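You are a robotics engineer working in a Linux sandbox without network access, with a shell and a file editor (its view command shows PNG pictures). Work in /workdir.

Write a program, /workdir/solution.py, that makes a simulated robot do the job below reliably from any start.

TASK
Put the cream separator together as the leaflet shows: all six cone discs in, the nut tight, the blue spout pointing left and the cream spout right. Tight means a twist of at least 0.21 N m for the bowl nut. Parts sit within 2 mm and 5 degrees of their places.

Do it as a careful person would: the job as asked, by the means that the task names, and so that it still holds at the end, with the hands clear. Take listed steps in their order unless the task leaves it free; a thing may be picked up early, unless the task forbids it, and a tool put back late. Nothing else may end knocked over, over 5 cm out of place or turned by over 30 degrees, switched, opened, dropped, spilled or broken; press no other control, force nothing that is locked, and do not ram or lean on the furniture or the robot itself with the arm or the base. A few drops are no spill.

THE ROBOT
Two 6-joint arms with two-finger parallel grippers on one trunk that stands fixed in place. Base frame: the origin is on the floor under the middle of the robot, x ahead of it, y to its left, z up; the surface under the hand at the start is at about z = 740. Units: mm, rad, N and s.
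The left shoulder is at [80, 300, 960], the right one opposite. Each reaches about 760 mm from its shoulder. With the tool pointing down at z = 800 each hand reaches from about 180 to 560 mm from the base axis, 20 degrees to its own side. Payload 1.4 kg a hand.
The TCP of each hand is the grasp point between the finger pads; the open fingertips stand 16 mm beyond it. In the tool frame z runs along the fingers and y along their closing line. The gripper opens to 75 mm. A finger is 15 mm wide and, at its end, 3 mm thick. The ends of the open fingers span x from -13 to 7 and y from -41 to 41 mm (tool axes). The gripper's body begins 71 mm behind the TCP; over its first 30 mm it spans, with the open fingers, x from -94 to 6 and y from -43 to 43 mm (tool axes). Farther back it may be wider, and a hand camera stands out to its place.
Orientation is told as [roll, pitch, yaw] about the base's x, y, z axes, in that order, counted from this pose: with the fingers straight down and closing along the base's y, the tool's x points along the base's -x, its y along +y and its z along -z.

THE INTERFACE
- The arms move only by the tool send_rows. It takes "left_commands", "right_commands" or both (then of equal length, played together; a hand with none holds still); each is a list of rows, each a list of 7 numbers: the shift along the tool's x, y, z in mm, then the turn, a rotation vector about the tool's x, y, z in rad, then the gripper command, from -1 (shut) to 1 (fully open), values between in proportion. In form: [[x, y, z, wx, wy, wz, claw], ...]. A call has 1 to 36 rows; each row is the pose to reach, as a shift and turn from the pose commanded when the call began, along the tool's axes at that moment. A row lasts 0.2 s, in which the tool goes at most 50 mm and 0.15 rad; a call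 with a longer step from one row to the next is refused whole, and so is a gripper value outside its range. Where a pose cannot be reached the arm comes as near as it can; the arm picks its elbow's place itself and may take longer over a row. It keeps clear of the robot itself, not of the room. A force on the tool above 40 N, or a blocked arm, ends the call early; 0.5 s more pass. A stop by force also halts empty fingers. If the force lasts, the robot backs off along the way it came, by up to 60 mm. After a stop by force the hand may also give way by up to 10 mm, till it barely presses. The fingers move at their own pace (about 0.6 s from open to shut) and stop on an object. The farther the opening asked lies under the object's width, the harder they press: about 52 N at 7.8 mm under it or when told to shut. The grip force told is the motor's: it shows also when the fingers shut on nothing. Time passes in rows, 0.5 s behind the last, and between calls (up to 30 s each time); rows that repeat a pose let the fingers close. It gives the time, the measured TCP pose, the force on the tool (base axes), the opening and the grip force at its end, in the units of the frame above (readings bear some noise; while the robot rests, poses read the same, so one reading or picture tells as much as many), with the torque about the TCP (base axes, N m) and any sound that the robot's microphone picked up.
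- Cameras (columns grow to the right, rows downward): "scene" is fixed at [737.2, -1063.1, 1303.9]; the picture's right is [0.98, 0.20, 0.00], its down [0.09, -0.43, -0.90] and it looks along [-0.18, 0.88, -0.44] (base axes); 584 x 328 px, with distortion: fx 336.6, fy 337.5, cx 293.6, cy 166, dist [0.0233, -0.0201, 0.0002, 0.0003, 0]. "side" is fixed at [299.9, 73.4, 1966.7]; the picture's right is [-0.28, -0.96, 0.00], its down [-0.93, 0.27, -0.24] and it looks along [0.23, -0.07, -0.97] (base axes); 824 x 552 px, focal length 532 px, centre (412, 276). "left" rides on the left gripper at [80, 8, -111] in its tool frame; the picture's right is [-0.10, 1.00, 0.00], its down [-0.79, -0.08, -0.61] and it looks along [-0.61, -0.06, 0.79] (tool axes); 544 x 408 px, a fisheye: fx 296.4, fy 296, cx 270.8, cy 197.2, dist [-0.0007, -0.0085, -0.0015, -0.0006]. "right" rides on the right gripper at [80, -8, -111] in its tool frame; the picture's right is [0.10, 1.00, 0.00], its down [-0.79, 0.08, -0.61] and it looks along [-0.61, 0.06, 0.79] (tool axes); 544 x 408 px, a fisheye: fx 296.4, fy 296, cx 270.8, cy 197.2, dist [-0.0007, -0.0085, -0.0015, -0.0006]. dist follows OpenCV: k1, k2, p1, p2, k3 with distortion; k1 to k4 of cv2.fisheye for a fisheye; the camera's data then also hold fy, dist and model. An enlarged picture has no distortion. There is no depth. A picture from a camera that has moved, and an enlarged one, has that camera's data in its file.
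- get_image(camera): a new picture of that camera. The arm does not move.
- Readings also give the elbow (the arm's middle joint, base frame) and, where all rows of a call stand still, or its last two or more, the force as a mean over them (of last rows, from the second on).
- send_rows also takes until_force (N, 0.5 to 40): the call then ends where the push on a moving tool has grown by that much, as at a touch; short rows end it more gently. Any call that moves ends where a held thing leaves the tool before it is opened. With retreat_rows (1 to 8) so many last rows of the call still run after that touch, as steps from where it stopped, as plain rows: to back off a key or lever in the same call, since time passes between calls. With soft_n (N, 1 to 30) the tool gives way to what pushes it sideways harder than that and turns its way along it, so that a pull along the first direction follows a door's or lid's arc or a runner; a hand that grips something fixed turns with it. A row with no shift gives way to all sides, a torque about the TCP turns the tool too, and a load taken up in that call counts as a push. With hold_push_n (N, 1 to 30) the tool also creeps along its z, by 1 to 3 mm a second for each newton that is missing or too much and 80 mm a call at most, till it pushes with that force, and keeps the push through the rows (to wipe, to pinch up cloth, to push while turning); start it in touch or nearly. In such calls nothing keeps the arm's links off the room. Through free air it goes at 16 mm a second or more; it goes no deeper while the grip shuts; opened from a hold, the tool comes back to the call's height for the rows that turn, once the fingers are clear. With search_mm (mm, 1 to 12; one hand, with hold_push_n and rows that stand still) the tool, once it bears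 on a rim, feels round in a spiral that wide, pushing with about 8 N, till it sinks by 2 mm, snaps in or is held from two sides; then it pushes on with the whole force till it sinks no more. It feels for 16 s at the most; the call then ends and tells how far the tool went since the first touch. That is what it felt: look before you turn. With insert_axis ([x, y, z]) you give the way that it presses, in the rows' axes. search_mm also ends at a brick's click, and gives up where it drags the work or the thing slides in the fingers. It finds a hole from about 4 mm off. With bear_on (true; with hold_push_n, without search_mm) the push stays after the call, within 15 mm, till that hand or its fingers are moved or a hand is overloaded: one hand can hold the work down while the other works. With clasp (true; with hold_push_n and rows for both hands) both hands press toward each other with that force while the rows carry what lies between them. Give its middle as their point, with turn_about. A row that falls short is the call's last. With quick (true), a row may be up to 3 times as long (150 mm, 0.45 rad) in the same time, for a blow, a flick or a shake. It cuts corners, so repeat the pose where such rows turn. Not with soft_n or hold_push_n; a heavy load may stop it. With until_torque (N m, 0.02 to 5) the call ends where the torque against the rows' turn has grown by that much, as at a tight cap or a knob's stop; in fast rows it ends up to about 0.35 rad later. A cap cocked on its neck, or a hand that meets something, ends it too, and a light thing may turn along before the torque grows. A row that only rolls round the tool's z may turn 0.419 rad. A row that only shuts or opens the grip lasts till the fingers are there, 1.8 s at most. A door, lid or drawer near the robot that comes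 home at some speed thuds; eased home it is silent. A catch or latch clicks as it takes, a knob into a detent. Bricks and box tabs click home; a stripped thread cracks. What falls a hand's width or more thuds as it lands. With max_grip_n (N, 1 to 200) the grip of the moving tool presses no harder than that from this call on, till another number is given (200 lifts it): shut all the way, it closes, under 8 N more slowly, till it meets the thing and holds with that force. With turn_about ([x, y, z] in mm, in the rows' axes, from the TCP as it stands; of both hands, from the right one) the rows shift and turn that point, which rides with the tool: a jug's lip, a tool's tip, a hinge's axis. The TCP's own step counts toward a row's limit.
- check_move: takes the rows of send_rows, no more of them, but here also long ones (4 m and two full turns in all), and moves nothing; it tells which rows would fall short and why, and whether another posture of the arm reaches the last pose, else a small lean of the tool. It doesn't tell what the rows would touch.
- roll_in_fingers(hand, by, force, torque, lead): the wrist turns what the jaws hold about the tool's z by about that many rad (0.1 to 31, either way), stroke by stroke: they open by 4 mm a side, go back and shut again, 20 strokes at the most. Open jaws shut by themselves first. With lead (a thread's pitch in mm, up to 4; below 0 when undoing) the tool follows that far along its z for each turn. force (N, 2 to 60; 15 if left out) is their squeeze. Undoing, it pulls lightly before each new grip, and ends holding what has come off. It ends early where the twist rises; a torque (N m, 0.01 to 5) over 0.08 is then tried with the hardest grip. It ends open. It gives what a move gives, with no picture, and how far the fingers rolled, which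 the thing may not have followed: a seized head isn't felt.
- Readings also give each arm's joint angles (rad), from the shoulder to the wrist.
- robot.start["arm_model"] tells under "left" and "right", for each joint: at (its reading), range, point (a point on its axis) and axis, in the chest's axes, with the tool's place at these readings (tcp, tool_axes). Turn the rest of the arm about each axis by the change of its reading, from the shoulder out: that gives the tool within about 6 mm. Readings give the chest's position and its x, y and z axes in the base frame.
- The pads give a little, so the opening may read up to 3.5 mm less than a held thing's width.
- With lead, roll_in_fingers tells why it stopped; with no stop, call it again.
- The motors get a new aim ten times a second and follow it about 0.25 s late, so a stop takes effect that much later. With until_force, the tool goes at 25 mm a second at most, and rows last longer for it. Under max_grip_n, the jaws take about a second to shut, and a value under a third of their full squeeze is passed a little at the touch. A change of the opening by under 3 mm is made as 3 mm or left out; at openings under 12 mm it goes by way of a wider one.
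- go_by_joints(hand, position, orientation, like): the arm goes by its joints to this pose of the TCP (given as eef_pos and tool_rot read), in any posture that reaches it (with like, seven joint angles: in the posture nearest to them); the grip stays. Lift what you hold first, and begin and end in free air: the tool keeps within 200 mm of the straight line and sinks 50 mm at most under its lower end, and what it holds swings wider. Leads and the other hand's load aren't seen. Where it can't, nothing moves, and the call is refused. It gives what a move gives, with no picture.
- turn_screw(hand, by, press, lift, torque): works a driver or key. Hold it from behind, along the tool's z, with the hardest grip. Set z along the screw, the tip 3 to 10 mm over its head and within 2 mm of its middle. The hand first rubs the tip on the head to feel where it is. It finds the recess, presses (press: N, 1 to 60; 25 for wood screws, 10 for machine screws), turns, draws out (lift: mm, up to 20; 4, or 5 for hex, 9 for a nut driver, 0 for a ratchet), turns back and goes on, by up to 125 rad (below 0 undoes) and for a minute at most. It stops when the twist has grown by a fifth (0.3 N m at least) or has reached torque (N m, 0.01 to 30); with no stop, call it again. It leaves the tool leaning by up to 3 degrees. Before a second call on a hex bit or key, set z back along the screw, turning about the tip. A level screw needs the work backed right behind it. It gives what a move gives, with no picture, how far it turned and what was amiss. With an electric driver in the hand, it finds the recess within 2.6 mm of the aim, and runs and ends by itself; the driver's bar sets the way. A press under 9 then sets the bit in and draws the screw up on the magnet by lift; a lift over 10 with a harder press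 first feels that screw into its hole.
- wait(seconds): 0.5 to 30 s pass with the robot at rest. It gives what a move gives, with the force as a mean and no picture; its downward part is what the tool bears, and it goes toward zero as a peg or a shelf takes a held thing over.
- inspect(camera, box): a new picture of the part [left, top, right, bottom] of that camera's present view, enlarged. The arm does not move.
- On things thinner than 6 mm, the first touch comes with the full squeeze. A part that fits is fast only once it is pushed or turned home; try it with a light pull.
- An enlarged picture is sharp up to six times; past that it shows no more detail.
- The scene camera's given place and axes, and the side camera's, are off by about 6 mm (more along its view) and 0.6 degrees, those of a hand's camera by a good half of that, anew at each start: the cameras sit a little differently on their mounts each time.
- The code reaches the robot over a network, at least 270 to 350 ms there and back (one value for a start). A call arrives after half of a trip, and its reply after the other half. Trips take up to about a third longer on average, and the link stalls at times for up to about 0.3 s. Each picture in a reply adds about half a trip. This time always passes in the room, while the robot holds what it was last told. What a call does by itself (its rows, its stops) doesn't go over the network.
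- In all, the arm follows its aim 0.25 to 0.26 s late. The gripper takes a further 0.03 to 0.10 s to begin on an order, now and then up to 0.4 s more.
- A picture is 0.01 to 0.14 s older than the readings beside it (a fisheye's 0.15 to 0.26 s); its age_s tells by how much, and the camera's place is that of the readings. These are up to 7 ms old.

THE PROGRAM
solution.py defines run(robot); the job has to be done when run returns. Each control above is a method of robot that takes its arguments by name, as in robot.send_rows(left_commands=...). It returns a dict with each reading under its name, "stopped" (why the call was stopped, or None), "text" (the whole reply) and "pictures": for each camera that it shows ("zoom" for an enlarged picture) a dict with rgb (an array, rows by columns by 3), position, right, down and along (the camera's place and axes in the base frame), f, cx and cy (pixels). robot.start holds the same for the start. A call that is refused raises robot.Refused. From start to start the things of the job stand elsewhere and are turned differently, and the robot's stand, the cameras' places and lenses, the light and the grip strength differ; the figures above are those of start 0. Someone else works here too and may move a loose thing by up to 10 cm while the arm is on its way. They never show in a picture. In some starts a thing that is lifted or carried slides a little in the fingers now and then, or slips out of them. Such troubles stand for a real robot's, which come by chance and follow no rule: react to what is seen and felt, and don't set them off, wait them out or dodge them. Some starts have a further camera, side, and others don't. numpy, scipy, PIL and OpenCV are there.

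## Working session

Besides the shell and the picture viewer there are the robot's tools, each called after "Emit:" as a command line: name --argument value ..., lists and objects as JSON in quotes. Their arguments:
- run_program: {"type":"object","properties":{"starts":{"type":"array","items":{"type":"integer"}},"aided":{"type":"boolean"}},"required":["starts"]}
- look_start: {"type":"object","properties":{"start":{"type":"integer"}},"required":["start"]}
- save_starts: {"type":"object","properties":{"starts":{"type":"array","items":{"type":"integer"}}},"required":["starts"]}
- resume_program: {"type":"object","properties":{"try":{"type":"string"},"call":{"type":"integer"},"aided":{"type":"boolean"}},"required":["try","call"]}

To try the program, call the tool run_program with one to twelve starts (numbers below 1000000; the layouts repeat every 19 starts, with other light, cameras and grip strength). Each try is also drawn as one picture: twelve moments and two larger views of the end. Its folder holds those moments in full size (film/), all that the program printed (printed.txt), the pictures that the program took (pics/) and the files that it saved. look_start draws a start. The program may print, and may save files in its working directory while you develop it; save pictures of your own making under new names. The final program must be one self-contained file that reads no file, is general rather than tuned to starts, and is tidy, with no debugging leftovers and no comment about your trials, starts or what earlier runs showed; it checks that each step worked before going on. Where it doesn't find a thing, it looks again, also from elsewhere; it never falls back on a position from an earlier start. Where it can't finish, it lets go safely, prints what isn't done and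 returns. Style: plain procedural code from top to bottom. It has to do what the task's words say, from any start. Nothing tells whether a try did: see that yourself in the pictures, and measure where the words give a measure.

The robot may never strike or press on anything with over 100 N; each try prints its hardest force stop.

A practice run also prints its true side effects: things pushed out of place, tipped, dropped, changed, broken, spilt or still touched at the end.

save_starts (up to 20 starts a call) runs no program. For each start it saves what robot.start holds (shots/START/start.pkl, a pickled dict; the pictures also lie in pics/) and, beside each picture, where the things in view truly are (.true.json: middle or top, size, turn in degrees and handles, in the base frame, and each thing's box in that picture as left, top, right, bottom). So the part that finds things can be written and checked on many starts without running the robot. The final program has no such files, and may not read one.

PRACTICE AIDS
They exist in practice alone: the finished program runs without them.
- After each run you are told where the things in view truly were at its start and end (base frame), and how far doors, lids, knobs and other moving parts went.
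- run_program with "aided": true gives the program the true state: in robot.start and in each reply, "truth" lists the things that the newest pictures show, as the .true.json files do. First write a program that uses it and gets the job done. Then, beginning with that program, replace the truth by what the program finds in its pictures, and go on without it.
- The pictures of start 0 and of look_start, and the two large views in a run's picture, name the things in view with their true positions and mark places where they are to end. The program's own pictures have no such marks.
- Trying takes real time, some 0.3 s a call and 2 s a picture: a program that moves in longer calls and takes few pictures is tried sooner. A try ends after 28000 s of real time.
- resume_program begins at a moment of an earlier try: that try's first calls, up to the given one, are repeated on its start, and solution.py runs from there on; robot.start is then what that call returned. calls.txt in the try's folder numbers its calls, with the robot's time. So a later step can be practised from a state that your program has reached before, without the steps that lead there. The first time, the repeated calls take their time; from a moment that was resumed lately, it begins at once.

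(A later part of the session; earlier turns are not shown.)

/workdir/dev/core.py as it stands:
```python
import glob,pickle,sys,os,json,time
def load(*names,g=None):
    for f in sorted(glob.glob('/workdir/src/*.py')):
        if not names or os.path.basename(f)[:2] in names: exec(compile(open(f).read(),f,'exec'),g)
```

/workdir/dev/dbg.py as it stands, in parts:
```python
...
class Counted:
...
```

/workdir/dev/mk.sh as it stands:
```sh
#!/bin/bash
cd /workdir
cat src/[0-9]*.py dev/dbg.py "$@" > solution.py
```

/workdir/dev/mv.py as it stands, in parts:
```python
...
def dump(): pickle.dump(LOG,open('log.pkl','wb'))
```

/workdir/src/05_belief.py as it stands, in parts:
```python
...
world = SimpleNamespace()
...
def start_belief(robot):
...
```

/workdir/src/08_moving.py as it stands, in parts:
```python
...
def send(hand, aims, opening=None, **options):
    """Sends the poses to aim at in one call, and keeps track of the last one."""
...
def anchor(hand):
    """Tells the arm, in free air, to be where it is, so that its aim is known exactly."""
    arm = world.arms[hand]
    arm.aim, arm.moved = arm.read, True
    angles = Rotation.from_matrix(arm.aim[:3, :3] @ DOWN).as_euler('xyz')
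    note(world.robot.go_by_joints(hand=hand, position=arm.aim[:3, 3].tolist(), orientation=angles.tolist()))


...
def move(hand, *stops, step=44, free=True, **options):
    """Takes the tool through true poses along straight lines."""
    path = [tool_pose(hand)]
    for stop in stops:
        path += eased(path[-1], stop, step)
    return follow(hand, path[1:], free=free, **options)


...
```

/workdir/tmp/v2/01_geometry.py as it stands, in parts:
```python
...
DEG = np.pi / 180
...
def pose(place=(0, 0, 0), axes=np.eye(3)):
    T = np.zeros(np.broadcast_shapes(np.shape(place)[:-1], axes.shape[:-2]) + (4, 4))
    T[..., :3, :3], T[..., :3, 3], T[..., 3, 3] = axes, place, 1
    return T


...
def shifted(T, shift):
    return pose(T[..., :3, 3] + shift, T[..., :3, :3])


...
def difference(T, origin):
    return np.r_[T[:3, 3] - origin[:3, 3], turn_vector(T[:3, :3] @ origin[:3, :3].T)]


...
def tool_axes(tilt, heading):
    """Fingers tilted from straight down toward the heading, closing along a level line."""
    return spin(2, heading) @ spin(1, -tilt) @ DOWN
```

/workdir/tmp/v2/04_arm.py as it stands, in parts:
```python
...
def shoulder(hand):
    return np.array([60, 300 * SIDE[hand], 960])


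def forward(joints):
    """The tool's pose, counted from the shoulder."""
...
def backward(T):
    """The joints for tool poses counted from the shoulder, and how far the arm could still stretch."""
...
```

Emit:
run_program --starts '[38,39,41,42,43,46,48,50]' --aided true

```text
start 38: the program ran to its end; ended at 1851 s after 783 calls; force stops 0; side effects: none; picture: runs/030_start38/film.png
truly, at the start (base frame, mm): sealing ring middle [395.0, 323.0, 762.0], turned -91.0 degrees; cone disc middle [394.0, 235.0, 769.0], turned -91.0 degrees; cone disc middle [393.0, 147.0, 769.0], turned -91.0 degrees; cone disc middle [392.0, 59.0, 769.0], turned -91.0 degrees; cone disc middle [485.0, 322.0, 769.0], turned -91.0 degrees; cone disc middle [484.0, 234.0, 769.0], turned -91.0 degrees; cone disc middle [483.0, 146.0, 769.0], turned -91.0 degrees; necked disc middle [482.0, 58.0, 778.0], turned -91.0 degrees; bowl hood middle [479.0, -68.0, 773.0], turned -83.0 degrees; milk spout middle [646.0, 53.0, 770.0], turned 117.0 degrees; cream spout middle [436.0, -312.0, 761.0], turned -96.0 degrees; float chamber middle [648.0, -283.0, 768.0], turned 103.0 degrees; float middle [526.0, -559.0, 752.0], turned -35.0 degrees; milk can middle [707.0, -496.0, 783.0], turned -154.0 degrees; bowl nut middle [395.0, -79.0, 746.0], turned -22.0 degrees; peg board middle [439.0, 191.0, 760.0], turned -91.0 degrees
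truly, at the end (base frame, mm): sealing ring middle [595.0, -100.0, 850.0], turned -170.0 degrees; cone disc middle [595.0, -100.0, 871.0], turned -127.0 degrees; cone disc middle [595.0, -100.0, 867.0], turned -127.0 degrees; cone disc middle [595.0, -100.0, 863.0], turned -122.0 degrees; cone disc middle [595.0, -100.0, 875.0], turned -130.0 degrees; cone disc middle [595.0, -100.0, 879.0], turned -122.0 degrees; cone disc middle [595.0, -100.0, 883.0], turned -137.0 degrees; necked disc middle [595.0, -100.0, 896.0], turned -111.0 degrees; bowl hood middle [594.0, -100.0, 885.0], turned -89.0 degrees; milk spout middle [596.0, -62.0, 870.0], turned 90.0 degrees; cream spout middle [597.0, -135.0, 897.0], turned -89.0 degrees; float chamber middle [597.0, -99.0, 944.0], turned 126.0 degrees; float middle [526.0, -559.0, 752.0], turned -35.0 degrees; milk can middle [707.0, -496.0, 783.0], turned -154.0 degrees; bowl nut middle [595.0, -100.0, 925.0], turned 47.0 degrees; peg board middle [439.0, 191.0, 760.0], turned -91.0 degrees
truly, parts that move: separator crank turns from 0 (shut) to 360 (open) degrees: -0 at the start, -0 to -0 on the way, -0 at the end
Not done: chamber, float, can
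calls 783 clock 1850.4 wall 01:35 02:01

start 39: the program ran to its end; ended at 951 s after 291 calls; force stops 0; side effects: none; picture: runs/030_start39/film.png
truly, at the start (base frame, mm): sealing ring middle [478.0, 301.0, 762.0], turned -96.0 degrees; cone disc middle [469.0, 213.0, 769.0], turned -96.0 degrees; cone disc middle [461.0, 125.0, 769.0], turned -96.0 degrees; cone disc middle [452.0, 38.0, 769.0], turned -96.0 degrees; cone disc middle [568.0, 292.0, 769.0], turned -96.0 degrees; cone disc middle [559.0, 204.0, 769.0], turned -96.0 degrees; cone disc middle [550.0, 117.0, 769.0], turned -96.0 degrees; necked disc middle [541.0, 29.0, 778.0], turned -96.0 degrees; bowl hood middle [502.0, -100.0, 773.0], turned -138.0 degrees; milk spout middle [705.0, 67.0, 770.0], turned 84.0 degrees; cream spout middle [554.0, -289.0, 761.0], turned -96.0 degrees; float chamber middle [805.0, -247.0, 768.0], turned 73.0 degrees; float middle [515.0, -559.0, 752.0], turned 7.0 degrees; milk can middle [701.0, -527.0, 783.0], turned 81.0 degrees; bowl nut middle [409.0, -176.0, 746.0], turned -9.0 degrees; peg board middle [510.0, 165.0, 760.0], turned -96.0 degrees
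truly, at the end (base frame, mm): sealing ring middle [900.0, -259.0, 742.0], turned 103.0 degrees; cone disc middle [645.0, -150.0, 871.0], turned -139.0 degrees; cone disc middle [646.0, -150.0, 867.0], turned -127.0 degrees; cone disc middle [646.0, -150.0, 863.0], turned -127.0 degrees; cone disc middle [568.0, 292.0, 769.0], turned -96.0 degrees; cone disc middle [531.0, -280.0, 774.0], turned -21.0 degrees; cone disc middle [645.0, -150.0, 875.0], turned -152.0 degrees; necked disc middle [541.0, 29.0, 778.0], turned -96.0 degrees; bowl hood middle [502.0, -100.0, 773.0], turned -138.0 degrees; milk spout middle [705.0, 67.0, 770.0], turned 84.0 degrees; cream spout middle [553.0, -289.0, 761.0], turned -96.0 degrees; float chamber middle [805.0, -247.0, 768.0], turned 73.0 degrees; float middle [515.0, -559.0, 752.0], turned 7.0 degrees; milk can middle [701.0, -527.0, 783.0], turned 81.0 degrees; bowl nut middle [409.0, -176.0, 746.0], turned -9.0 degrees; peg board middle [510.0, 165.0, 760.0], turned -96.0 degrees
truly, parts that move: separator crank turns from 0 (shut) to 360 (open) degrees: -0 at the start, -0 to -0 on the way, -0 at the end
The disc has left the fingers.
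Not done: disc 5, disc 6, necked disc, hood, nut, milk spout, cream spout, chamber, float, can
calls 291 clock 951.0 wall 01:35 01:48

start 41: the program ran to its end; ended at 2140 s after 909 calls; force stops 0; side effects: none; picture: runs/030_start41/film.png
truly, at the start (base frame, mm): sealing ring middle [409.0, 363.0, 762.0], turned -86.0 degrees; cone disc middle [416.0, 275.0, 769.0], turned -86.0 degrees; cone disc middle [422.0, 187.0, 769.0], turned -86.0 degrees; cone disc middle [428.0, 100.0, 769.0], turned -86.0 degrees; cone disc middle [499.0, 369.0, 769.0], turned -86.0 degrees; cone disc middle [505.0, 281.0, 769.0], turned -86.0 degrees; cone disc middle [511.0, 194.0, 769.0], turned -86.0 degrees; necked disc middle [518.0, 106.0, 778.0], turned -86.0 degrees; bowl hood middle [747.0, 32.0, 773.0], turned -108.0 degrees; milk spout middle [642.0, 317.0, 770.0], turned 87.0 degrees; cream spout middle [495.0, -137.0, 761.0], turned -97.0 degrees; float chamber middle [711.0, -96.0, 768.0], turned -179.0 degrees; float middle [461.0, -381.0, 752.0], turned -82.0 degrees; milk can middle [661.0, -392.0, 783.0], turned 113.0 degrees; bowl nut middle [437.0, 22.0, 746.0], turned -150.0 degrees; peg board middle [463.0, 234.0, 760.0], turned -86.0 degrees
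truly, at the end (base frame, mm): sealing ring middle [596.0, 0.0, 850.0], turned -168.0 degrees; cone disc middle [595.0, 0.0, 863.0], turned -62.0 degrees; cone disc middle [595.0, 0.0, 867.0], turned -106.0 degrees; cone disc middle [595.0, 0.0, 871.0], turned -103.0 degrees; cone disc middle [595.0, 0.0, 875.0], turned -112.0 degrees; cone disc middle [595.0, 0.0, 878.0], turned -107.0 degrees; cone disc middle [595.0, 0.0, 882.0], turned -96.0 degrees; necked disc middle [595.0, 0.0, 895.0], turned -93.0 degrees; bowl hood middle [595.0, 0.0, 885.0], turned -100.0 degrees; milk spout middle [595.0, 38.0, 870.0], turned 90.0 degrees; cream spout middle [596.0, -35.0, 897.0], turned -90.0 degrees; float chamber middle [596.0, 1.0, 940.0], turned -180.0 degrees; float middle [597.0, 0.0, 950.0], turned -91.0 degrees; milk can middle [595.0, 0.0, 1003.0], turned 158.0 degrees; bowl nut middle [595.0, 0.0, 925.0], turned -76.0 degrees; peg board middle [463.0, 234.0, 760.0], turned -86.0 degrees
truly, parts that move: separator crank turns from 0 (shut) to 360 (open) degrees: -0 at the start, -0.1 to -0 on the way, -0.1 at the end
The separator is put together.
calls 909 clock 2139.8 wall 01:35 02:04

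start 42: the program ran to its end; ended at 2160 s after 855 calls; force stops 0; side effects: none; picture: runs/030_start42/film.png
truly, at the start (base frame, mm): sealing ring middle [437.0, 328.0, 762.0], turned -97.0 degrees; cone disc middle [426.0, 241.0, 769.0], turned -97.0 degrees; cone disc middle [416.0, 154.0, 769.0], turned -97.0 degrees; cone disc middle [405.0, 66.0, 769.0], turned -97.0 degrees; cone disc middle [526.0, 318.0, 769.0], turned -97.0 degrees; cone disc middle [515.0, 230.0, 769.0], turned -97.0 degrees; cone disc middle [505.0, 143.0, 769.0], turned -97.0 degrees; necked disc middle [494.0, 56.0, 778.0], turned -97.0 degrees; bowl hood middle [491.0, -130.0, 773.0], turned -84.0 degrees; milk spout middle [659.0, 141.0, 770.0], turned -84.0 degrees; cream spout middle [426.0, -286.0, 761.0], turned -89.0 degrees; float chamber middle [696.0, -210.0, 768.0], turned -132.0 degrees; float middle [504.0, -440.0, 752.0], turned 87.0 degrees; milk can middle [799.0, -486.0, 783.0], turned 53.0 degrees; bowl nut middle [457.0, -43.0, 746.0], turned 161.0 degrees; peg board middle [465.0, 192.0, 760.0], turned -97.0 degrees
truly, at the end (base frame, mm): sealing ring middle [596.0, -100.0, 850.0], turned -177.0 degrees; cone disc middle [595.0, -100.0, 871.0], turned -127.0 degrees; cone disc middle [595.0, -100.0, 867.0], turned -124.0 degrees; cone disc middle [595.0, -100.0, 863.0], turned -116.0 degrees; cone disc middle [595.0, -100.0, 883.0], turned -145.0 degrees; cone disc middle [595.0, -100.0, 879.0], turned -145.0 degrees; cone disc middle [595.0, -100.0, 875.0], turned -138.0 degrees; necked disc middle [594.0, -100.0, 896.0], turned -114.0 degrees; bowl hood middle [594.0, -100.0, 885.0], turned -78.0 degrees; milk spout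 middle [597.0, -62.0, 870.0], turned 90.0 degrees; cream spout middle [596.0, -136.0, 897.0], turned -90.0 degrees; float chamber middle [596.0, -100.0, 940.0], turned -132.0 degrees; float middle [597.0, -99.0, 950.0], turned 114.0 degrees; milk can middle [596.0, -100.0, 1003.0], turned 56.0 degrees; bowl nut middle [595.0, -100.0, 925.0], turned -142.0 degrees; peg board middle [465.0, 192.0, 760.0], turned -97.0 degrees
truly, parts that move: separator crank turns from 0 (shut) to 360 (open) degrees: -0 at the start, -0 to -0 on the way, -0 at the end
The nut has left the fingers.
The can has left the fingers.
The separator is put together.
calls 855 clock 2159.8 wall 01:35 02:02

start 43: the program ran to its end; ended at 1802 s after 763 calls; force stops 0; side effects: none; picture: runs/030_start43/film.png
truly, at the start (base frame, mm): sealing ring middle [432.0, 464.0, 762.0], turned -91.0 degrees; cone disc middle [430.0, 376.0, 769.0], turned -91.0 degrees; cone disc middle [429.0, 288.0, 769.0], turned -91.0 degrees; cone disc middle [427.0, 200.0, 769.0], turned -91.0 degrees; cone disc middle [522.0, 462.0, 769.0], turned -91.0 degrees; cone disc middle [520.0, 374.0, 769.0], turned -91.0 degrees; cone disc middle [519.0, 286.0, 769.0], turned -91.0 degrees; necked disc middle [517.0, 198.0, 778.0], turned -91.0 degrees; bowl hood middle [481.0, 13.0, 773.0], turned -174.0 degrees; milk spout middle [680.0, 236.0, 770.0], turned 121.0 degrees; cream spout middle [541.0, -225.0, 761.0], turned -65.0 degrees; float chamber middle [773.0, -49.0, 768.0], turned 61.0 degrees; float middle [488.0, -451.0, 752.0], turned -83.0 degrees; milk can middle [709.0, -452.0, 783.0], turned 178.0 degrees; bowl nut middle [413.0, -66.0, 746.0], turned -48.0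 degrees; peg board middle [474.0, 331.0, 760.0], turned -91.0 degrees
truly, at the end (base frame, mm): sealing ring middle [595.0, 0.0, 850.0], turned -165.0 degrees; cone disc middle [595.0, 0.0, 867.0], turned -173.0 degrees; cone disc middle [595.0, 0.0, 871.0], turned -105.0 degrees; cone disc middle [595.0, 0.0, 863.0], turned -119.0 degrees; cone disc middle [595.0, 0.0, 879.0], turned -110.0 degrees; cone disc middle [595.0, 0.0, 883.0], turned -110.0 degrees; necked disc middle [595.0, 0.0, 895.0], turned -101.0 degrees; bowl hood middle [595.0, 0.0, 885.0], turned -173.0 degrees; milk spout middle [680.0, 236.0, 770.0], turned 121.0 degrees; cream spout middle [541.0, -225.0, 761.0], turned -65.0 degrees; float chamber middle [773.0, -49.0, 768.0], turned 61.0 degrees; float middle [488.0, -451.0, 752.0], turned -83.0 degrees; milk can middle [709.0, -452.0, 783.0], turned 178.0 degrees; bowl nut middle [595.0, 0.0, 932.0], turned -137.0 degrees; peg board middle [474.0, 331.0, 760.0], turned -91.0 degrees
truly, parts that move: separator crank turns from 0 (shut) to 360 (open) degrees: -0 at the start, -0 to -0 on the way, -0 at the end
Not done: nut, milk spout, cream spout, chamber, float, can
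calls 763 clock 1801.5 wall 01:35 01:58

start 46: the program ran to its end; ended at 1864 s after 827 calls; force stops 0; side effects: none; picture: runs/030_start46/film.png
truly, at the start (base frame, mm): sealing ring middle [404.0, 320.0, 762.0], turned -89.0 degrees; cone disc middle [407.0, 232.0, 769.0], turned -89.0 degrees; cone disc middle [409.0, 144.0, 769.0], turned -89.0 degrees; cone disc middle [411.0, 56.0, 769.0], turned -89.0 degrees; cone disc middle [494.0, 322.0, 769.0], turned -89.0 degrees; cone disc middle [497.0, 234.0, 769.0], turned -89.0 degrees; cone disc middle [499.0, 146.0, 769.0], turned -89.0 degrees; necked disc middle [501.0, 58.0, 778.0], turned -89.0 degrees; bowl hood middle [612.0, 9.0, 773.0], turned -109.0 degrees; milk spout middle [642.0, 215.0, 770.0], turned 105.0 degrees; cream spout middle [517.0, -260.0, 761.0], turned -97.0 degrees; float chamber middle [794.0, -229.0, 768.0], turned -105.0 degrees; float middle [440.0, -553.0, 752.0], turned -94.0 degrees; milk can middle [700.0, -530.0, 783.0], turned -60.0 degrees; bowl nut middle [482.0, -33.0, 746.0], turned 37.0 degrees; peg board middle [453.0, 189.0, 760.0], turned -89.0 degrees
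truly, at the end (base frame, mm): sealing ring middle [595.0, -101.0, 850.0], turned -93.0 degrees; cone disc middle [595.0, -100.0, 863.0], turned -130.0 degrees; cone disc middle [595.0, -99.0, 871.0], turned -127.0 degrees; cone disc middle [595.0, -100.0, 867.0], turned -108.0 degrees; cone disc middle [595.0, -100.0, 875.0], turned -111.0 degrees; cone disc middle [595.0, -100.0, 878.0], turned -118.0 degrees; cone disc middle [595.0, -100.0, 882.0], turned -133.0 degrees; necked disc middle [595.0, -100.0, 895.0], turned -110.0 degrees; bowl hood middle [596.0, -100.0, 885.0], turned -95.0 degrees; milk spout middle [596.0, -63.0, 870.0], turned 90.0 degrees; cream spout middle [595.0, -137.0, 897.0], turned -90.0 degrees; float chamber middle [595.0, -100.0, 940.0], turned -109.0 degrees; float middle [593.0, -99.0, 950.0], turned -40.0 degrees; milk can middle [595.0, -100.0, 1003.0], turned -30.0 degrees; bowl nut middle [595.0, -100.0, 925.0], turned 123.0 degrees; peg board middle [452.0, 189.0, 760.0], turned -89.0 degrees
truly, parts that move: separator crank turns from 0 (shut) to 360 (open) degrees: -0 at the start, -0 to -0 on the way, -0 at the end
The separator is put together.
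calls 827 clock 1863.7 wall 01:35 02:01

start 48: the program ran to its end; ended at 2716 s after 1161 calls; force stops 0; side effects: none; picture: runs/030_start48/film.png
truly, at the start (base frame, mm): sealing ring middle [456.0, 461.0, 762.0], turned -90.0 degrees; cone disc middle [457.0, 373.0, 769.0], turned -90.0 degrees; cone disc middle [458.0, 285.0, 769.0], turned -90.0 degrees; cone disc middle [458.0, 197.0, 769.0], turned -90.0 degrees; cone disc middle [546.0, 461.0, 769.0], turned -90.0 degrees; cone disc middle [547.0, 373.0, 769.0], turned -90.0 degrees; cone disc middle [548.0, 285.0, 769.0], turned -90.0 degrees; necked disc middle [548.0, 197.0, 778.0], turned -90.0 degrees; bowl hood middle [503.0, 70.0, 773.0], turned 68.0 degrees; milk spout middle [684.0, 337.0, 770.0], turned 96.0 degrees; cream spout middle [537.0, -179.0, 761.0], turned 88.0 degrees; float chamber middle [765.0, -99.0, 768.0], turned -141.0 degrees; float middle [557.0, -413.0, 752.0], turned -176.0 degrees; milk can middle [762.0, -344.0, 783.0], turned 96.0 degrees; bowl nut middle [419.0, 37.0, 746.0], turned 126.0 degrees; peg board middle [502.0, 329.0, 760.0], turned -90.0 degrees
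truly, at the end (base frame, mm): sealing ring middle [646.0, 50.0, 850.0], turned -147.0 degrees; cone disc middle [645.0, 50.0, 863.0], turned -169.0 degrees; cone disc middle [645.0, 50.0, 871.0], turned -108.0 degrees; cone disc middle [645.0, 50.0, 867.0], turned -105.0 degrees; cone disc middle [645.0, 50.0, 875.0], turned -108.0 degrees; cone disc middle [645.0, 50.0, 883.0], turned -99.0 degrees; necked disc middle [645.0, 50.0, 896.0], turned -99.0 degrees; bowl hood middle [644.0, 50.0, 885.0], turned 70.0 degrees; milk spout middle [644.0, 85.0, 870.0], turned 90.0 degrees; cream spout middle [645.0, 12.0, 897.0], turned -90.0 degrees; float chamber middle [668.0, 38.0, 946.0], turned -162.0 degrees; float middle [441.0, 21.0, 752.0], turned -125.0 degrees; milk can middle [762.0, -344.0, 783.0], turned 96.0 degrees; bowl nut middle [645.0, 50.0, 925.0], turned -133.0 degrees; peg board middle [502.0, 329.0, 760.0], turned -90.0 degrees
truly, parts that move: separator crank turns from 0 (shut) to 360 (open) degrees: -0 at the start, -0 to -0 on the way, -0 at the end
Not done: chamber, float, can
calls 1161 clock 2715.7 wall 01:35 02:12

start 50: the program ran to its end; ended at 137 s after 47 calls; force stops 0; side effects: none; picture: runs/030_start50/film.png
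truly, at the start (base frame, mm): sealing ring middle [445.0, 375.0, 762.0], turned -89.0 degrees; cone disc middle [448.0, 287.0, 769.0], turned -89.0 degrees; cone disc middle [450.0, 199.0, 769.0], turned -89.0 degrees; cone disc middle [452.0, 111.0, 769.0], turned -89.0 degrees; cone disc middle [535.0, 377.0, 769.0], turned -89.0 degrees; cone disc middle [537.0, 289.0, 769.0], turned -89.0 degrees; cone disc middle [540.0, 201.0, 769.0], turned -89.0 degrees; necked disc middle [542.0, 113.0, 778.0], turned -89.0 degrees; bowl hood middle [534.0, -31.0, 773.0], turned 47.0 degrees; milk spout middle [711.0, 224.0, 770.0], turned -100.0 degrees; cream spout middle [499.0, -287.0, 761.0], turned -92.0 degrees; float chamber middle [787.0, -141.0, 768.0], turned 139.0 degrees; float middle [522.0, -534.0, 752.0], turned 151.0 degrees; milk can middle [745.0, -393.0, 783.0], turned 37.0 degrees; bowl nut middle [448.0, -149.0, 746.0], turned 48.0 degrees; peg board middle [494.0, 244.0, 760.0], turned -89.0 degrees
truly, at the end (base frame, mm): sealing ring middle [646.0, -50.0, 850.0], turned -168.0 degrees; cone disc middle [448.0, 287.0, 769.0], turned -89.0 degrees; cone disc middle [450.0, 199.0, 769.0], turned -89.0 degrees; cone disc middle [452.0, 111.0, 769.0], turned -89.0 degrees; cone disc middle [535.0, 377.0, 769.0], turned -89.0 degrees; cone disc middle [537.0, 289.0, 769.0], turned -89.0 degrees; cone disc middle [540.0, 201.0, 769.0], turned -89.0 degrees; necked disc middle [542.0, 113.0, 778.0], turned -89.0 degrees; bowl hood middle [534.0, -31.0, 773.0], turned 47.0 degrees; milk spout middle [711.0, 224.0, 770.0], turned -100.0 degrees; cream spout middle [499.0, -287.0, 761.0], turned -92.0 degrees; float chamber middle [787.0, -141.0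, 768.0], turned 139.0 degrees; float middle [522.0, -534.0, 752.0], turned 151.0 degrees; milk can middle [745.0, -393.0, 783.0], turned 37.0 degrees; bowl nut middle [448.0, -149.0, 746.0], turned 48.0 degrees; peg board middle [494.0, 244.0, 760.0], turned -89.0 degrees
truly, parts that move: separator crank turns from 0 (shut) to 360 (open) degrees: -0 at the start, -0 to -0 on the way, -0 at the end
Not done: ring, disc 1, disc 2, disc 3, disc 4, disc 5, disc 6, necked disc, hood, nut, milk spout, cream spout, chamber, float, can
calls 47 clock 137.2 wall 01:35 01:37
```

```bash
cd /workdir/runs && echo ==50; tail -n 22 030_start50/trace.txt | cut -c1-150; echo ==38; sed -n '/CHECKPOINT chamber/,$p' 030_start38/trace.txt | grep -v "gripped\|> \|< " | tail -n 28 | cut -c1-170
```

```text
==50
[28]     see#5 l z base fit 0.53 OK at [645.6 -54.3 741.9] axis [-0.6 -0.2] inno [0.7 6.3 4.9]
[29]     see#6 r z base fit 0.83 OK at [644.8 -56.3 741.8] axis [-0.2  0.2] inno [ 2.   3.1 -2.6]
[29]     see#7 r z ring fit 0.75 OK at [646.9 -55.1 937.2] axis [-6.8  4.5] inno [-3.2 -3.9  4.5]
[33]     lined ring [  0.7  -0.9 204. ] axis [-6.6  4.5]
[35]     see#8 l z ring fit 0.89 OK at [645.8 -55.3 886. ] axis [-4.4  2.7] inno [-0.2 -0.  -1.1]
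[35]     see#9 l z base fit 0.84 OK at [644.6 -53.9 742.6] axis [-0.7  0.1] inno [-2.4  3.8 -2.1]
[36]     see#10 r z base fit 0.76 OK at [645.1 -55.8 741.6] axis [-0.3  0.3] inno [-0.9  1.2 -1.6]
[36]     see#11 r z ring fit 0.81 OK at [648.1 -54.6 883.1] axis [-4.   2.5] inno [ 0.2 -1.5  0.5]
[39]     lined ring [  0.5   0.1 140.8] axis [-3.3  2.1]
[40]     lowered True to 124 is 123.7 off [-0.3  0.2] lean 3.2 l tcp [621.6 -79.5 875.8] open 4.1 F [-2.8  2.8  0.5] M [-1.  0.  0.]
[40]     LETGO ring [ -0.3   0.2 123.7] axis [-2.5  1.6]
[43]   < set_on True
[44]   see#12 l z ring fit 0.63 OK at [643.6 -53.5 847.5] axis [-0.8 -0.1] inno [-0.3 -2.2 -5.1]
[44]   see#13 l z base fit 0.79 OK at [645.1 -54.2 742. ] axis [-0.6  0.1] inno [0.3 4.3 1.6]
[45]   see#14 r z base fit 0.73 OK at [644.9 -56.  741.7] axis [-0.3  0.2] inno [-0.9  1.3 -1.8]
[45]   see#15 r z ring fit 0.53 OK at [644.7 -53.8 843.2] axis [-0.6 -0.1] inno [-0.1 -0.6  0.4]
[45]   SITS ring inf [ -1.1   0.6 102.6] lean 0.3 yaw -80.0
[45]   TRUTH ring [646. -50.] z848 t0 axis [645.6 -54.5 848.7]
[45]   > make_ready ring
[45]     PLAN ring NONE
[45] < fit False
[47] END clock 137.2
==38
[753]     see#442 r z chamber fit 0.85 OK at [596.8 -97.5 944. ] axis [-0.7 -0.1] inno [-0.3 -0.8  1.4]
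[753]     see#443 r z cream spout fit 0.79 OK at [596.  -96.6 876.8] axis [-0.6 -0.1] yaw -89.2 inno [-2.1  0.1  2.2]
[754]     see#444 l z base fit 0.67 OK at [ 598.1 -100.3  740. ] axis [-0.5 -0.1] inno [-1.  -1.3  1.8]
[754]     see#445 l z cream spout fit 0.64 OK at [597.3 -99.  876.7] axis [-0.1 -0.2] yaw -89.6 inno [-0.7 -1.   2.7]
[754]     see#446 l z chamber fit 0.77 OK at [595.8 -96.9 943.6] axis [-0.6 -0.1] inno [ 0.5 -0.1  1.1]
[758]     lined chamber [ -0.6  -0.2 203.2] axis [ 0.1 -0.1]
[760]     see#447 r w chamber fit 0.83 OK at [ 598.  -100.4  922.8] axis [-0.5  0. ] inno [ 0.1  0.  -0.7]
[760]     see#448 r w cream spout fit 0.85 OK at [596.3 -96.7 877. ] axis [-0.6  0.1] yaw -89.1 inno [-1.   0.2  1.6]
[761]     see#449 l z base fit 0.67 OK at [ 599.3 -102.4  738.9] axis [-0.4 -0.2] inno [-2.1 -2.6  3.9]
[761]     see#450 l z cream spout fit 0.68 OK at [597.1 -98.  876.9] axis [-0.2 -0.1] yaw -89.4 inno [-0.3 -0.7  1.6]
[761]     see#451 l z chamber fit 0.78 OK at [ 597.1 -100.3  922.5] axis [-0.6 -0.1] inno [-0.   0.2  0.5]
[765]     lined chamber [  0.2   0.6 181.3] axis [-0.  -0.1]
[767]     see#452 r w chamber fit 0.84 OK at [597.9 -98.8 919.8] axis [-0.7 -0.2] inno [ 0.1  0.2 -0.4]
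[767]     see#453 r w cream spout fit 0.83 OK at [596.3 -96.6 877.2] axis [-0.5 -0. ] yaw -88.9 inno [-0.1  0.3  1.3]
[768]     see#454 l z base fit 0.72 OK at [ 599.3 -102.4  738.9] axis [-0.5 -0.2] inno [-2.1 -2.6  3.9]
[768]     see#455 l z cream spout fit 0.74 OK at [597.  -97.7 876.9] axis [-0.4  0.2] yaw -89.2 inno [-0.3 -0.6  1.3]
[768]     see#456 l z chamber fit 0.75 OK at [ 598.3 -100.3  919.2] axis [-0.9 -0.2] inno [-0.3 -0.3  1.7]
[772]     lined chamber [  1.7  -0.2 176.7] axis [-0.4  0. ]
[776]     LETGO chamber [  1.3   0.4 175.4] axis [-0.5 -0.1]
[781]   see#457 r z chamber fit 0.83 OK at [597.8 -99.1 916.3] axis [-3.8  2. ] inno [-1.7  5.1  1.5]
[781]   see#458 r z cream spout fit 0.71 OK at [595.  -97.2 878.1] axis [-0.3  0.1] yaw -89.4 inno [-0.5 -0.6 -2.7]
[782]   see#459 l z base fit 0.72 OK at [ 599.3 -102.5  738.9] axis [-0.4 -0.2] inno [-2.1 -2.6  3.9]
[782]   see#460 l z cream spout fit 0.73 OK at [596.3 -96.1 877.3] axis [-0.6  0.1] yaw -89.3 inno [ 0.9 -0.1 -0.1]
[782]   see#461 l z chamber fit 0.77 OK at [598.6 -98.2 917.6] axis [-4.   2.1] inno [-1.   1.  -0.2]
[782]   SITS chamber inf [  2.6   0.9 176.5] lean 4.1 yaw 9.9
[782]   TRUTH necked disc [ 595. -100.] z878 t0 | hood [ 594. -100.] z852 t0 | milk spout [596. -99.] z840 t0 y90.0 | cream spout [596.4 -98. ] z876 t0 y-89.0 | chamber [
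[782]   STACK [-0.6 -0. ] [0.1 2.6] [2.6 0.9]
[783] END clock 1850.4
```

```bash
cd /workdir/runs && echo ==43; sed -n '/CHECKPOINT nut/,$p' 030_start43/trace.txt | grep "LETGO\|SITS\|TRUTH\|stroke\|gripped\|STOPP\|lowered\|wiggled\|SOUND" | head -n 24 | cut -c1-150; echo ==39; grep "CHECKP\|PLAN\|SITS\|route\|SOUND\|gripped\|find_again" 030_start39/trace.txt | cut -c1-130 | sed -n '1,4p;17,50p'
```

```text
==43
[334]     gripped l tcp [407.2 -60.  755.2] open 29.0 F [-0.6  0.7 -0.4] M [-2.  0.  2.]
[351]     lowered True to 186 is 188.6 off [0.2 0.1] lean 0.5 l tcp [589.4   2.6 946.9] open 29.2 F [ 1.6 -1.   0.3] M [ 0.  0. -2.]
[351]     LETGO nut [  0.2   0.1 188.6] axis [-0.2  0.1]
[356]   SITS nut 0.00 [ -0.2   0.  188.4] lean 0.3 yaw 18.8
[356]   TRUTH necked disc [595.   0.] z877 t0 | hood [595.   0.] z852 t0 | nut [595.   0.] z928 t0 y-26.0 axis [594.3  -0.1 927.5]
[366]     gripped l tcp [590.5  -2.  943.8] open 28.4 F [ 2.3 -3.3 -0.3] M [2. 6. 2.]
[367]     stroke True l tcp [601.2   5.1 953.6] open 27.0 F [-12.3   1.1   0.1] M [-26.  13.  -7.]
[371]     gripped l tcp [591.4  -1.9 945. ] open 28.2 F [ 1.5 -2.   0.9] M [-2.  8. -9.]
[372]     stroke True l tcp [601.3   3.3 955.8] open 27.0 F [-12.3   0.3   0.5] M [-16.   5.   0.]
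[379]     gripped l tcp [591.3  -3.7 949.9] open 0.0 F [ 1.3 -1.5  0.1] M [ 3. -4.  5.]
[388]     gripped l tcp [585.6   5.6 943.9] open 7.6 F [-8.5 -3.3  4.9] M [11. 14. -5.]
[397]     gripped l tcp [584.5   6.  943.7] open 7.0 F [-14.3   0.9   6.7] M [ 4. 16. -9.]
[406]     gripped l tcp [585.2   5.1 945.2] open 7.7 F [-13.6  -1.5   7.7] M [ 10.  12. -15.]
[415]     gripped l tcp [584.7   5.5 944.6] open 7.4 F [-14.    0.9   6.1] M [ -9.  13. -18.]
[424]     gripped l tcp [585.1   5.2 944.5] open 7.8 F [-15.1   1.9   5.2] M [-5.  1. -9.]
[433]     gripped l tcp [585.4   5.3 943.8] open 7.8 F [-15.6   1.2   7.2] M [ -5.  12. -13.]
[442]     gripped l tcp [584.6   5.4 944.2] open 8.0 F [-13.3   1.    6.3] M [ -2.  12. -15.]
[451]     gripped l tcp [586.2   5.1 944.3] open 7.8 F [-12.5  -2.4   9. ] M [ -6.  11. -17.]
[460]     gripped l tcp [585.    5.4 944.3] open 7.9 F [-16.    2.9   6.4] M [-3.  7. -8.]
[469]     gripped l tcp [585.2   5.7 945.1] open 7.8 F [-13.8   0.1   6.9] M [  6.   2. -14.]
[478]     gripped l tcp [585.9   5.6 944.9] open 8.2 F [-14.3  -2.    6.7] M [  0.  14. -18.]
[487]     gripped l tcp [584.2   5.8 944.3] open 7.1 F [-15.2  -0.1   8.2] M [-10.  16. -14.]
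[496]     gripped l tcp [585.2   5.5 943.9] open 7.9 F [-12.1  -3.7   8. ] M [  9.  19. -20.]
[505]     gripped l tcp [585.1   5.7 943.7] open 7.8 F [-17.    3.    6.3] M [ -7.   9. -17.]
==39
[16] CHECKPOINT ring clock 37
[16]     PLAN ring left tilt 50 head 40 cost 8.2 spot None slack 210
[24]     gripped l tcp [497.3 270.7 773.2] open 4.2 F [0.2 0.6 0.3] M [ 1. -1.  1.]
[26]     route l [(538, 48, 928), (590, -95, 931), (606, -123, 947), (659, -186, 954)] gap 7 (ends 28 17) reach -114.3
[199]   SITS disc 3 0.00 [  0.3  -0.2 122.3] lean 0.2 yaw -38.8
[199] CHECKPOINT disc 4 clock 679
[199]     PLAN disc 4 right tilt 45 head 60 cost 0.7 spot None slack 35
[207]     gripped r tcp [547.9 112.2 770.2] open 59.2 F [-1.5 -0.3 -0.2] M [ 0. -2. -3.]
[230]   SITS disc 4 0.00 [ -0.6  -0.3 126.3] lean 0.2 yaw -49.6
[230] CHECKPOINT disc 5 clock 753
[230]     PLAN disc 5 left tilt 42 head -0 cost 6.2 spot <[ 460. -200.  740.] y-30> slack 165
[239]       gripped l tcp [556.  201.7 769.3] open 58.9 F [-0.2  0.1  0.1] M [-1. -3.  0.]
[247]     PLAN disc 5 right tilt 42 head 0 cost 0.6 spot None slack 260
[256]     gripped r tcp [ 461.4 -196.4  753.9] open 58.9 F [ 0.2 -0.5  1.6] M [0. 3. 2.]
[260]     > find_again disc 5
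[274]     < find_again True
[274]     PLAN disc 5 right tilt 45 head 20 cost 0.8 spot None slack 34
[276]     > find_again disc 5
[290]     < find_again True
[290]     PLAN disc 5 NONE
```

```bash
cd /workdir/runs && for s in 38 41 42 46 48; do echo ==$s; sed -n '/CHECKPOINT milk/,$p' 030_start$s/trace.txt | grep "lined\|LETGO\|SITS\|STACK" | python3 -c "
import sys,re
out=[];last=None
for l in sys.stdin:
    v=re.findall(r'-?\d+\.\d*|inf',l.split(']',1)[1]); w=l.split()
    if 'lined' in l: last=v
    elif 'LETGO' in l: s='%s ln(%s,%s,%s) go(%s,%s,%s)'%(w[2][:4],*last[:3],*v[:3])
    elif 'SITS' in l: out.append(s+' sit(%s,%s,%s)'%tuple(v[1:4]) if len(v)>3 else s+' none')
    elif 'STACK' in l: st=l.split('STACK')[1].strip()
print(' | '.join(out)); print('  ',st)
"; done; cd ../dev; cat > mv2.py <<'EOF'
import pickle,sys,glob,numpy as np
np.set_printoptions(suppress=True,precision=2,linewidth=170); D=np.pi/180
for f in sorted(glob.glob('/workdir/runs/%s_start*/moves.pkl'%sys.argv[1])):
    L=pickle.load(open(f,'rb'))
    for h in ('left','right'):
        M=[m for m in L if m['hand']==h and m['free']]
        if len(M)<30: continue
        tr=np.array([np.linalg.norm(m['reached']-m['start']) for m in M]); e=np.array([m['joints']-m['got'] for m in M])/D; ld=np.array([m['lead'] for m in M])/D
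        print(f.split('/')[3][9:],h[0],'small',np.median(np.abs(e[tr<0.04]),0),'big',np.median(np.abs(e[tr>0.3]),0),'fr',np.median(ld[:,:,1],0),'sagsd',ld[:,:,0].std(0))
EOF
python mv2.py 030 | sed -n '1,2p;5,8p;9,10p'
```

```text
==38
milk ln(-0.,0.,102.6) go(-0.1,0.7,100.2) sit(0.6,0.1,100.4) | crea ln(-0.2,0.2,137.2) go(0.5,-0.1,138.4) sit(-0.6,-0.2,136.2) | cham ln(1.7,1.3,177.) go(-1.3,-1.3,172.2) sit(-1.5,-0.8,172.3) | cham ln(-0.3,-0.1,174.4) go(0.3,0.,172.8) sit(-0.6,1.5,172.2) | cham ln(1.6,0.1,176.8) go(1.,0.8,176.) sit(-1.2,1.8,172.2) | cham ln(1.4,0.7,176.9) go(2.3,1.3,176.1) sit(3.1,0.5,176.1) | cham ln(1.1,1.2,176.2) go(1.1,0.8,176.3) sit(0.4,2.8,176.2) | cham ln(1.9,0.3,177.5) go(2.1,1.,176.5) sit(0.1,1.7,176.2) | cham ln(1.7,-0.2,176.7) go(1.3,0.4,175.4) sit(2.6,0.9,176.5)
   [-0.6 -0. ] [0.1 2.6] [2.6 0.9]
==41
milk ln(-0.4,0.1,102.) go(-0.2,0.2,100.7) sit(-0.6,-0.4,100.1) | crea ln(-0.1,0.3,139.2) go(-0.5,-0.5,135.8) sit(-1.,-0.5,136.) | cham ln(0.8,0.2,177.8) go(1.2,1.7,177.3) sit(2.2,0.7,177.) | cham ln(0.4,-0.7,177.1) go(1.1,-2.,175.2) sit(-0.4,-1.9,172.) | cham ln(0.9,0.7,177.7) go(2.8,1.2,177.1) sit(2.5,1.,176.4) | cham ln(-0.3,0.3,173.9) go(0.6,0.2,173.) sit(0.7,0.6,172.3) | floa ln(-0.9,0.4,243.) go(1.,0.6,200.4) sit(1.2,2.4,197.9) | floa ln(-0.3,-0.1,245.) go(0.9,-0.6,199.6) sit(3.1,-1.3,197.9) | floa ln(0.5,-0.7,243.4) go(1.3,-0.9,199.9) sit(2.,-1.,197.9) | floa ln(-0.7,0.,243.3) go(2.4,-1.,198.9) sit(3.3,-2.7,198.1) | floa ln(0.6,-0.2,245.) go(1.8,-1.1,200.) sit(4.1,-2.9,197.9) | floa ln(0.,0.8,244.1) go(-0.2,-0.3,201.3) sit(1.1,-1.9,198.1) | can ln(-0.,0.2,224.) go(0.4,-0.5,221.7) sit(0.2,-0.3,220.)
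   [-0.4 -0.3] [0.8 0.4] [1.  0.3] [ 1.2 -1.8] [ 0.2 -0.3]
==42
==46
milk ln(-0.4,0.2,102.2) go(-0.7,0.5,100.7) sit(-0.4,0.3,100.4) | crea ln(0.,0.4,138.4) go(0.2,0.6,137.5) sit(0.,-0.,136.2) | cham ln(-0.,-0.3,174.3) go(0.1,-0.3,172.3) sit(0.3,-0.8,172.2) | floa ln(0.5,0.1,242.9) go(2.,0.7,199.6) sit(2.4,2.2,198.) | floa ln(0.3,0.3,243.9) go(0.3,0.1,199.8) sit(2.7,1.7,198.) | floa ln(-0.2,0.7,235.6) go(0.1,-0.3,199.4) sit(1.,0.4,197.9) | can ln(-0.,-0.5,222.9) go(-0.2,-0.2,222.9) sit(-1.,-0.1,219.7)
   [ 0.2 -0.1] [-0.   0.4] [-0.8 -0.1] [0.8 1. ] [-1.  -0.1]
==48
milk ln(2.4,-0.8,104.7) go(-0.6,0.6,99.4) sit(-1.4,0.6,100.2) | milk ln(1.3,-0.6,104.5) go(-0.9,0.7,99.6) sit(-1.,0.6,100.2) | crea ln(1.3,-0.9,141.3) go(-1.2,-1.1,135.9) sit(-1.3,-1.3,136.) | crea ln(2.8,-0.4,141.7) go(1.9,-0.5,141.1) sit(2.8,0.1,140.4) | crea ln(1.8,-1.1,141.2) go(2.1,-1.1,140.8) sit(3.4,-0.1,140.6) | crea ln(0.8,-1.1,141.8) go(1.7,-1.4,140.8) sit(2.,-2.,140.3) | crea ln(1.,0.3,141.4) go(1.8,-0.9,141.) sit(-0.5,1.1,136.1) | cham ln(1.,0.3,178.2) go(2.,-0.1,177.9) sit(3.1,-2.3,177.4) | cham ln(0.8,-0.6,177.9) go(-1.,-1.3,176.) sit(-0.4,-2.2,176.7) | cham ln(1.8,-1.,177.8) go(1.6,-0.4,177.2) sit(-0.6,-0.3,176.) | cham ln(2.5,-0.6,177.6) go(0.9,-1.2,177.2) sit(-2.8,-1.2,172.1) | cham ln(1.8,-0.,177.5) go(3.4,-0.7,177.1) sit(7.2,0.4,177.5) | cham ln(12.1,-5.3,178.2) go(15.1,-7.1,178.) none
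   [-0.8  0.4] [-1.2 -0.8]
38 l small [0.04 0.23 0.76 0.46 0.12 0.08] big [0.05 0.13 0.24 0.43 0.11 0.13] fr [0.04 0.37 0.22 0.21 0.17 0.19] sagsd [0.06 0.21 0.41 0.31 0.14 0.11]
38 r small [0.03 0.1  0.21 0.3  0.09 0.07] big [0.09 0.25 0.38 0.37 0.19 0.24] fr [0.11 0.43 0.2  0.24 0.23 0.17] sagsd [0.13 0.49 0.56 0.76 0.59 0.4 ]
41 l small [0.04 0.1  0.26 0.3  0.11 0.09] big [0.08 0.3  0.5  0.44 0.18 0.16] fr [0.07 0.45 0.18 0.2  0.18 0.16] sagsd [0.1  0.39 0.69 0.55 0.38 0.32]
41 r small [0.04 0.1  0.21 0.3  0.11 0.08] big [0.17 0.21 0.25 0.18 0.15 0.2 ] fr [0.11 0.42 0.26 0.28 0.21 0.27] sagsd [0.09 0.28 0.34 0.51 0.17 0.11]
42 l small [0.06 0.12 0.38 0.27 0.1  0.05] big [0.15 0.33 0.33 0.27 0.25 0.15] fr [0.13 0.43 0.17 0.13 0.29 0.17] sagsd [0.13 0.26 0.45 0.36 0.19 0.19]
42 r small [0.05 0.11 0.27 0.29 0.08 0.11] big [0.11 0.25 0.38 0.35 0.18 0.18] fr [0.11 0.44 0.24 0.2  0.21 0.11] sagsd [0.2  0.89 1.06 0.93 0.5  0.42]
43 l small [0.04 0.14 0.22 0.2  0.1  0.05] big [0.08 0.22 0.18 0.29 0.15 0.12] fr [0.17 0.39 0.14 0.88 0.58 0.26] sagsd [1.26 1.29 0.38 1.27 1.24 1.25]
46 l small [0.05 0.18 0.37 0.27 0.11 0.09] big [0.09 0.18 0.3  0.29 0.2  0.22] fr [0.11 0.44 0.16 0.13 0.21 0.17] sagsd [0.09 0.41 0.66 0.5  0.16 0.15]Traceback (most recent call last):
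  File "<string>", line 7, in <module>
    elif 'LETGO' in l: s='%s ln(%s,%s,%s) go(%s,%s,%s)'%(w[2][:4],*last[:3],*v[:3])
                                                                   ~~~~^^^^
TypeError: 'NoneType' object is not subscriptable
```

```bash
cd /workdir/dev && cat > mv3.py <<'EOF'
from core import *; load('01','02','04',g=globals())
np.set_printoptions(suppress=True,precision=2,linewidth=190)
L=pickle.load(open('/workdir/runs/%s/moves.pkl'%sys.argv[1],'rb')); a,b=int(sys.argv[2]),int(sys.argv[3])
for m in L:
    if a<=m['call']<=b:
        e=difference(forward(m['got']),forward(m['joints'])); f=lambda v:' '.join('%5.2f'%x for x in v[1:4]/DEG)
        print(m['call'],(m['held'] or '-')[:4],'n%2d'%m['n'],'want',f(m['joints']-m['start']),'| did',f(m['got']-m['start']),'| aim-got',f(m['led']-m['got']),'| err',np.round(e[:3],1),'el %.0f'%(m['got'][2]/DEG))
EOF
grep -n "CHECKPOINT chamber\|CHECKPOINT float" ../runs/030_start41/trace.txt; python mv3.py 030_start41 $(grep "CHECKPOINT chamber" ../runs/030_start41/trace.txt | tr -d '[' | cut -d']' -f1 | awk '{print $1+8,$1+40}')
```

```text
570:[507] CHECKPOINT chamber clock 1253
730:[664] CHECKPOINT float clock 1586
516 cham n10 want -4.05 -1.25  5.31 | did -3.78 -1.71  4.86 | aim-got -1.13  0.08 -0.60 | err [ 2.6 -0.1  1.6] el 48
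519 cham n34 want -27.82 13.89 15.49 | did -28.25 14.15 15.66 | aim-got -0.74  0.10 -1.40 | err [-1.8  0.2  2. ] el 62
522 cham n 4 want -0.16  0.34 -0.75 | did -0.02  0.47 -1.01 | aim-got -0.58 -0.12 -1.15 | err [ 0.6 -0.2 -1.6] el 63
523 cham n 4 want -0.14 -0.12  0.26 | did -0.23  0.15 -0.15 | aim-got -0.62 -0.77 -0.40 | err [0.3 0.1 0.1] el 63
524 cham n 7 want  0.26  4.20 -4.25 | did  0.15  4.69 -4.72 | aim-got  0.20 -0.53 -0.68 | err [-0.  -0.4 -1. ] el 68
527 cham n 4 want -0.10 -0.14  0.38 | did -0.01 -0.91  1.33 | aim-got -0.42 -0.10 -1.05 | err [-0.1 -0.4  1.9] el 67
528 cham n 4 want -0.09  0.77 -0.95 | did -0.01  1.13 -1.63 | aim-got -0.46 -0.45 -0.56 | err [ 1.   0.  -1.4] el 68
529 cham n 4 want -0.08 -0.36  0.68 | did -0.04 -0.34  0.90 | aim-got -0.45 -0.58 -0.70 | err [-0.5 -0.5 -1.2] el 67
530 cham n 4 want -0.04 -0.01 -0.22 | did -0.00 -0.29  0.07 | aim-got -0.71 -0.22 -1.05 | err [ 0.2 -0.2  0.8] el 67
531 cham n 6 want  0.15  1.78 -1.98 | did  0.03  1.58 -2.19 | aim-got -0.19 -0.14 -0.78 | err [1.3 0.3 3.4] el 69
534 cham n 4 want  0.41 -0.31  0.55 | did  0.22 -0.42  0.31 | aim-got  0.27 -0.30 -0.32 | err [ 1.2 -0.1  3.6] el 68
535 cham n 4 want  0.19  0.11  0.25 | did -0.04  0.30 -0.49 | aim-got  0.21 -0.39  0.26 | err [ 1.8 -0.3  3.3] el 69
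536 cham n 4 want  0.24 -0.20  0.74 | did  0.14 -0.36  0.45 | aim-got  0.22 -0.22  0.33 | err [1.5 0.1 3.1] el 68
537 cham n 4 want  0.09  0.17  0.29 | did -0.02 -0.22  0.52 | aim-got  0.14  0.14 -0.13 | err [0.6 0.1 3.3] el 68
538 cham n 4 want  0.11  0.38 -0.23 | did -0.08  0.56 -0.99 | aim-got  0.29 -0.19  0.53 | err [1.  1.6 3. ] el 69
539 cham n 4 want  0.19 -0.18  0.76 | did  0.03 -0.13  0.21 | aim-got  0.42 -0.27  0.85 | err [1.  1.2 3. ] el 69
540 cham n 4 want  0.16 -0.05  0.55 | did  0.01 -0.03  0.02 | aim-got  0.46 -0.29  1.17 | err [1.3 0.7 3. ] el 68
541 cham n 5 want  0.20  0.34  0.12 | did  0.11 -0.20  0.20 | aim-got  0.87  0.36  0.80 | err [1.  1.5 4.7] el 68
542 - n 1 want -0.00  0.00 -0.00 | did -0.02  0.04 -0.02 | aim-got  0.76  0.12  2.01 | err [-0.2  0.2 -0. ] el 68
544 - n 8 want -0.25 -8.45  8.70 | did  0.66 -8.22 10.48 | aim-got -0.08 -0.17  0.36 | err [ -5.7  -1.5 -16.2] el 60
545 - n12 want -2.89 -15.08 33.47 | did -2.93 -15.06 33.70 | aim-got -0.26 -0.18  0.29 | err [-0.5 -1.1 -0.3] el 45
```

```bash
cd /workdir/dev && cat > y1.py <<'EOF'
def run(robot):
    start_belief(Counted(robot)); h='right'; arm=world.arms[h]; anchor(h)
    move(h,pose([590,-130,980],tool_axes(55*DEG,18*DEG)))
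    q0=backward(shifted(arm.aim,-shoulder(h)))[0]; log=[]
    def go(dq,tag,rows=1):
        r=send(h,[shifted(forward(q0+np.array(dq)*DEG),shoulder(h))]*rows)
        log.append((tag,np.array(dq,float),(arm.joints-q0)/DEG,np.array(r[h+'_joint angles'])/DEG))
    for j in (1,2,3):
        for a in list(np.arange(0,1.01,0.2))+list(np.arange(0.8,-1.01,-0.2))+list(np.arange(-0.8,0.01,0.2)):
            go(np.eye(6)[j]*a,'ramp%d'%j)
    for j in (1,2,3):
        for a in (1,1,1,-1,-1,-1,0,0): go(np.eye(6)[j]*a,'step%d'%j)
    for a in (1,1,1,-1,-1,-1,0,0): go(np.array([0,0,a,-a,0,0]),'both2')
    pickle.dump(log,open('log.pkl','wb'))
    for tag in dict.fromkeys(l[0] for l in log):
        j=int(tag[-1]); M=[l for l in log if l[0]==tag]
        print(tag,'aim',' '.join('%5.1f'%l[1][j] for l in M))
        for k in (1,2,3):
            if k==j or np.ptp([l[2][k] for l in M])>0.08: print('   got',k,' '.join('%5.2f'%l[2][k] for l in M))
EOF
./mk.sh dev/y1.py
```

```text
(no output)
```

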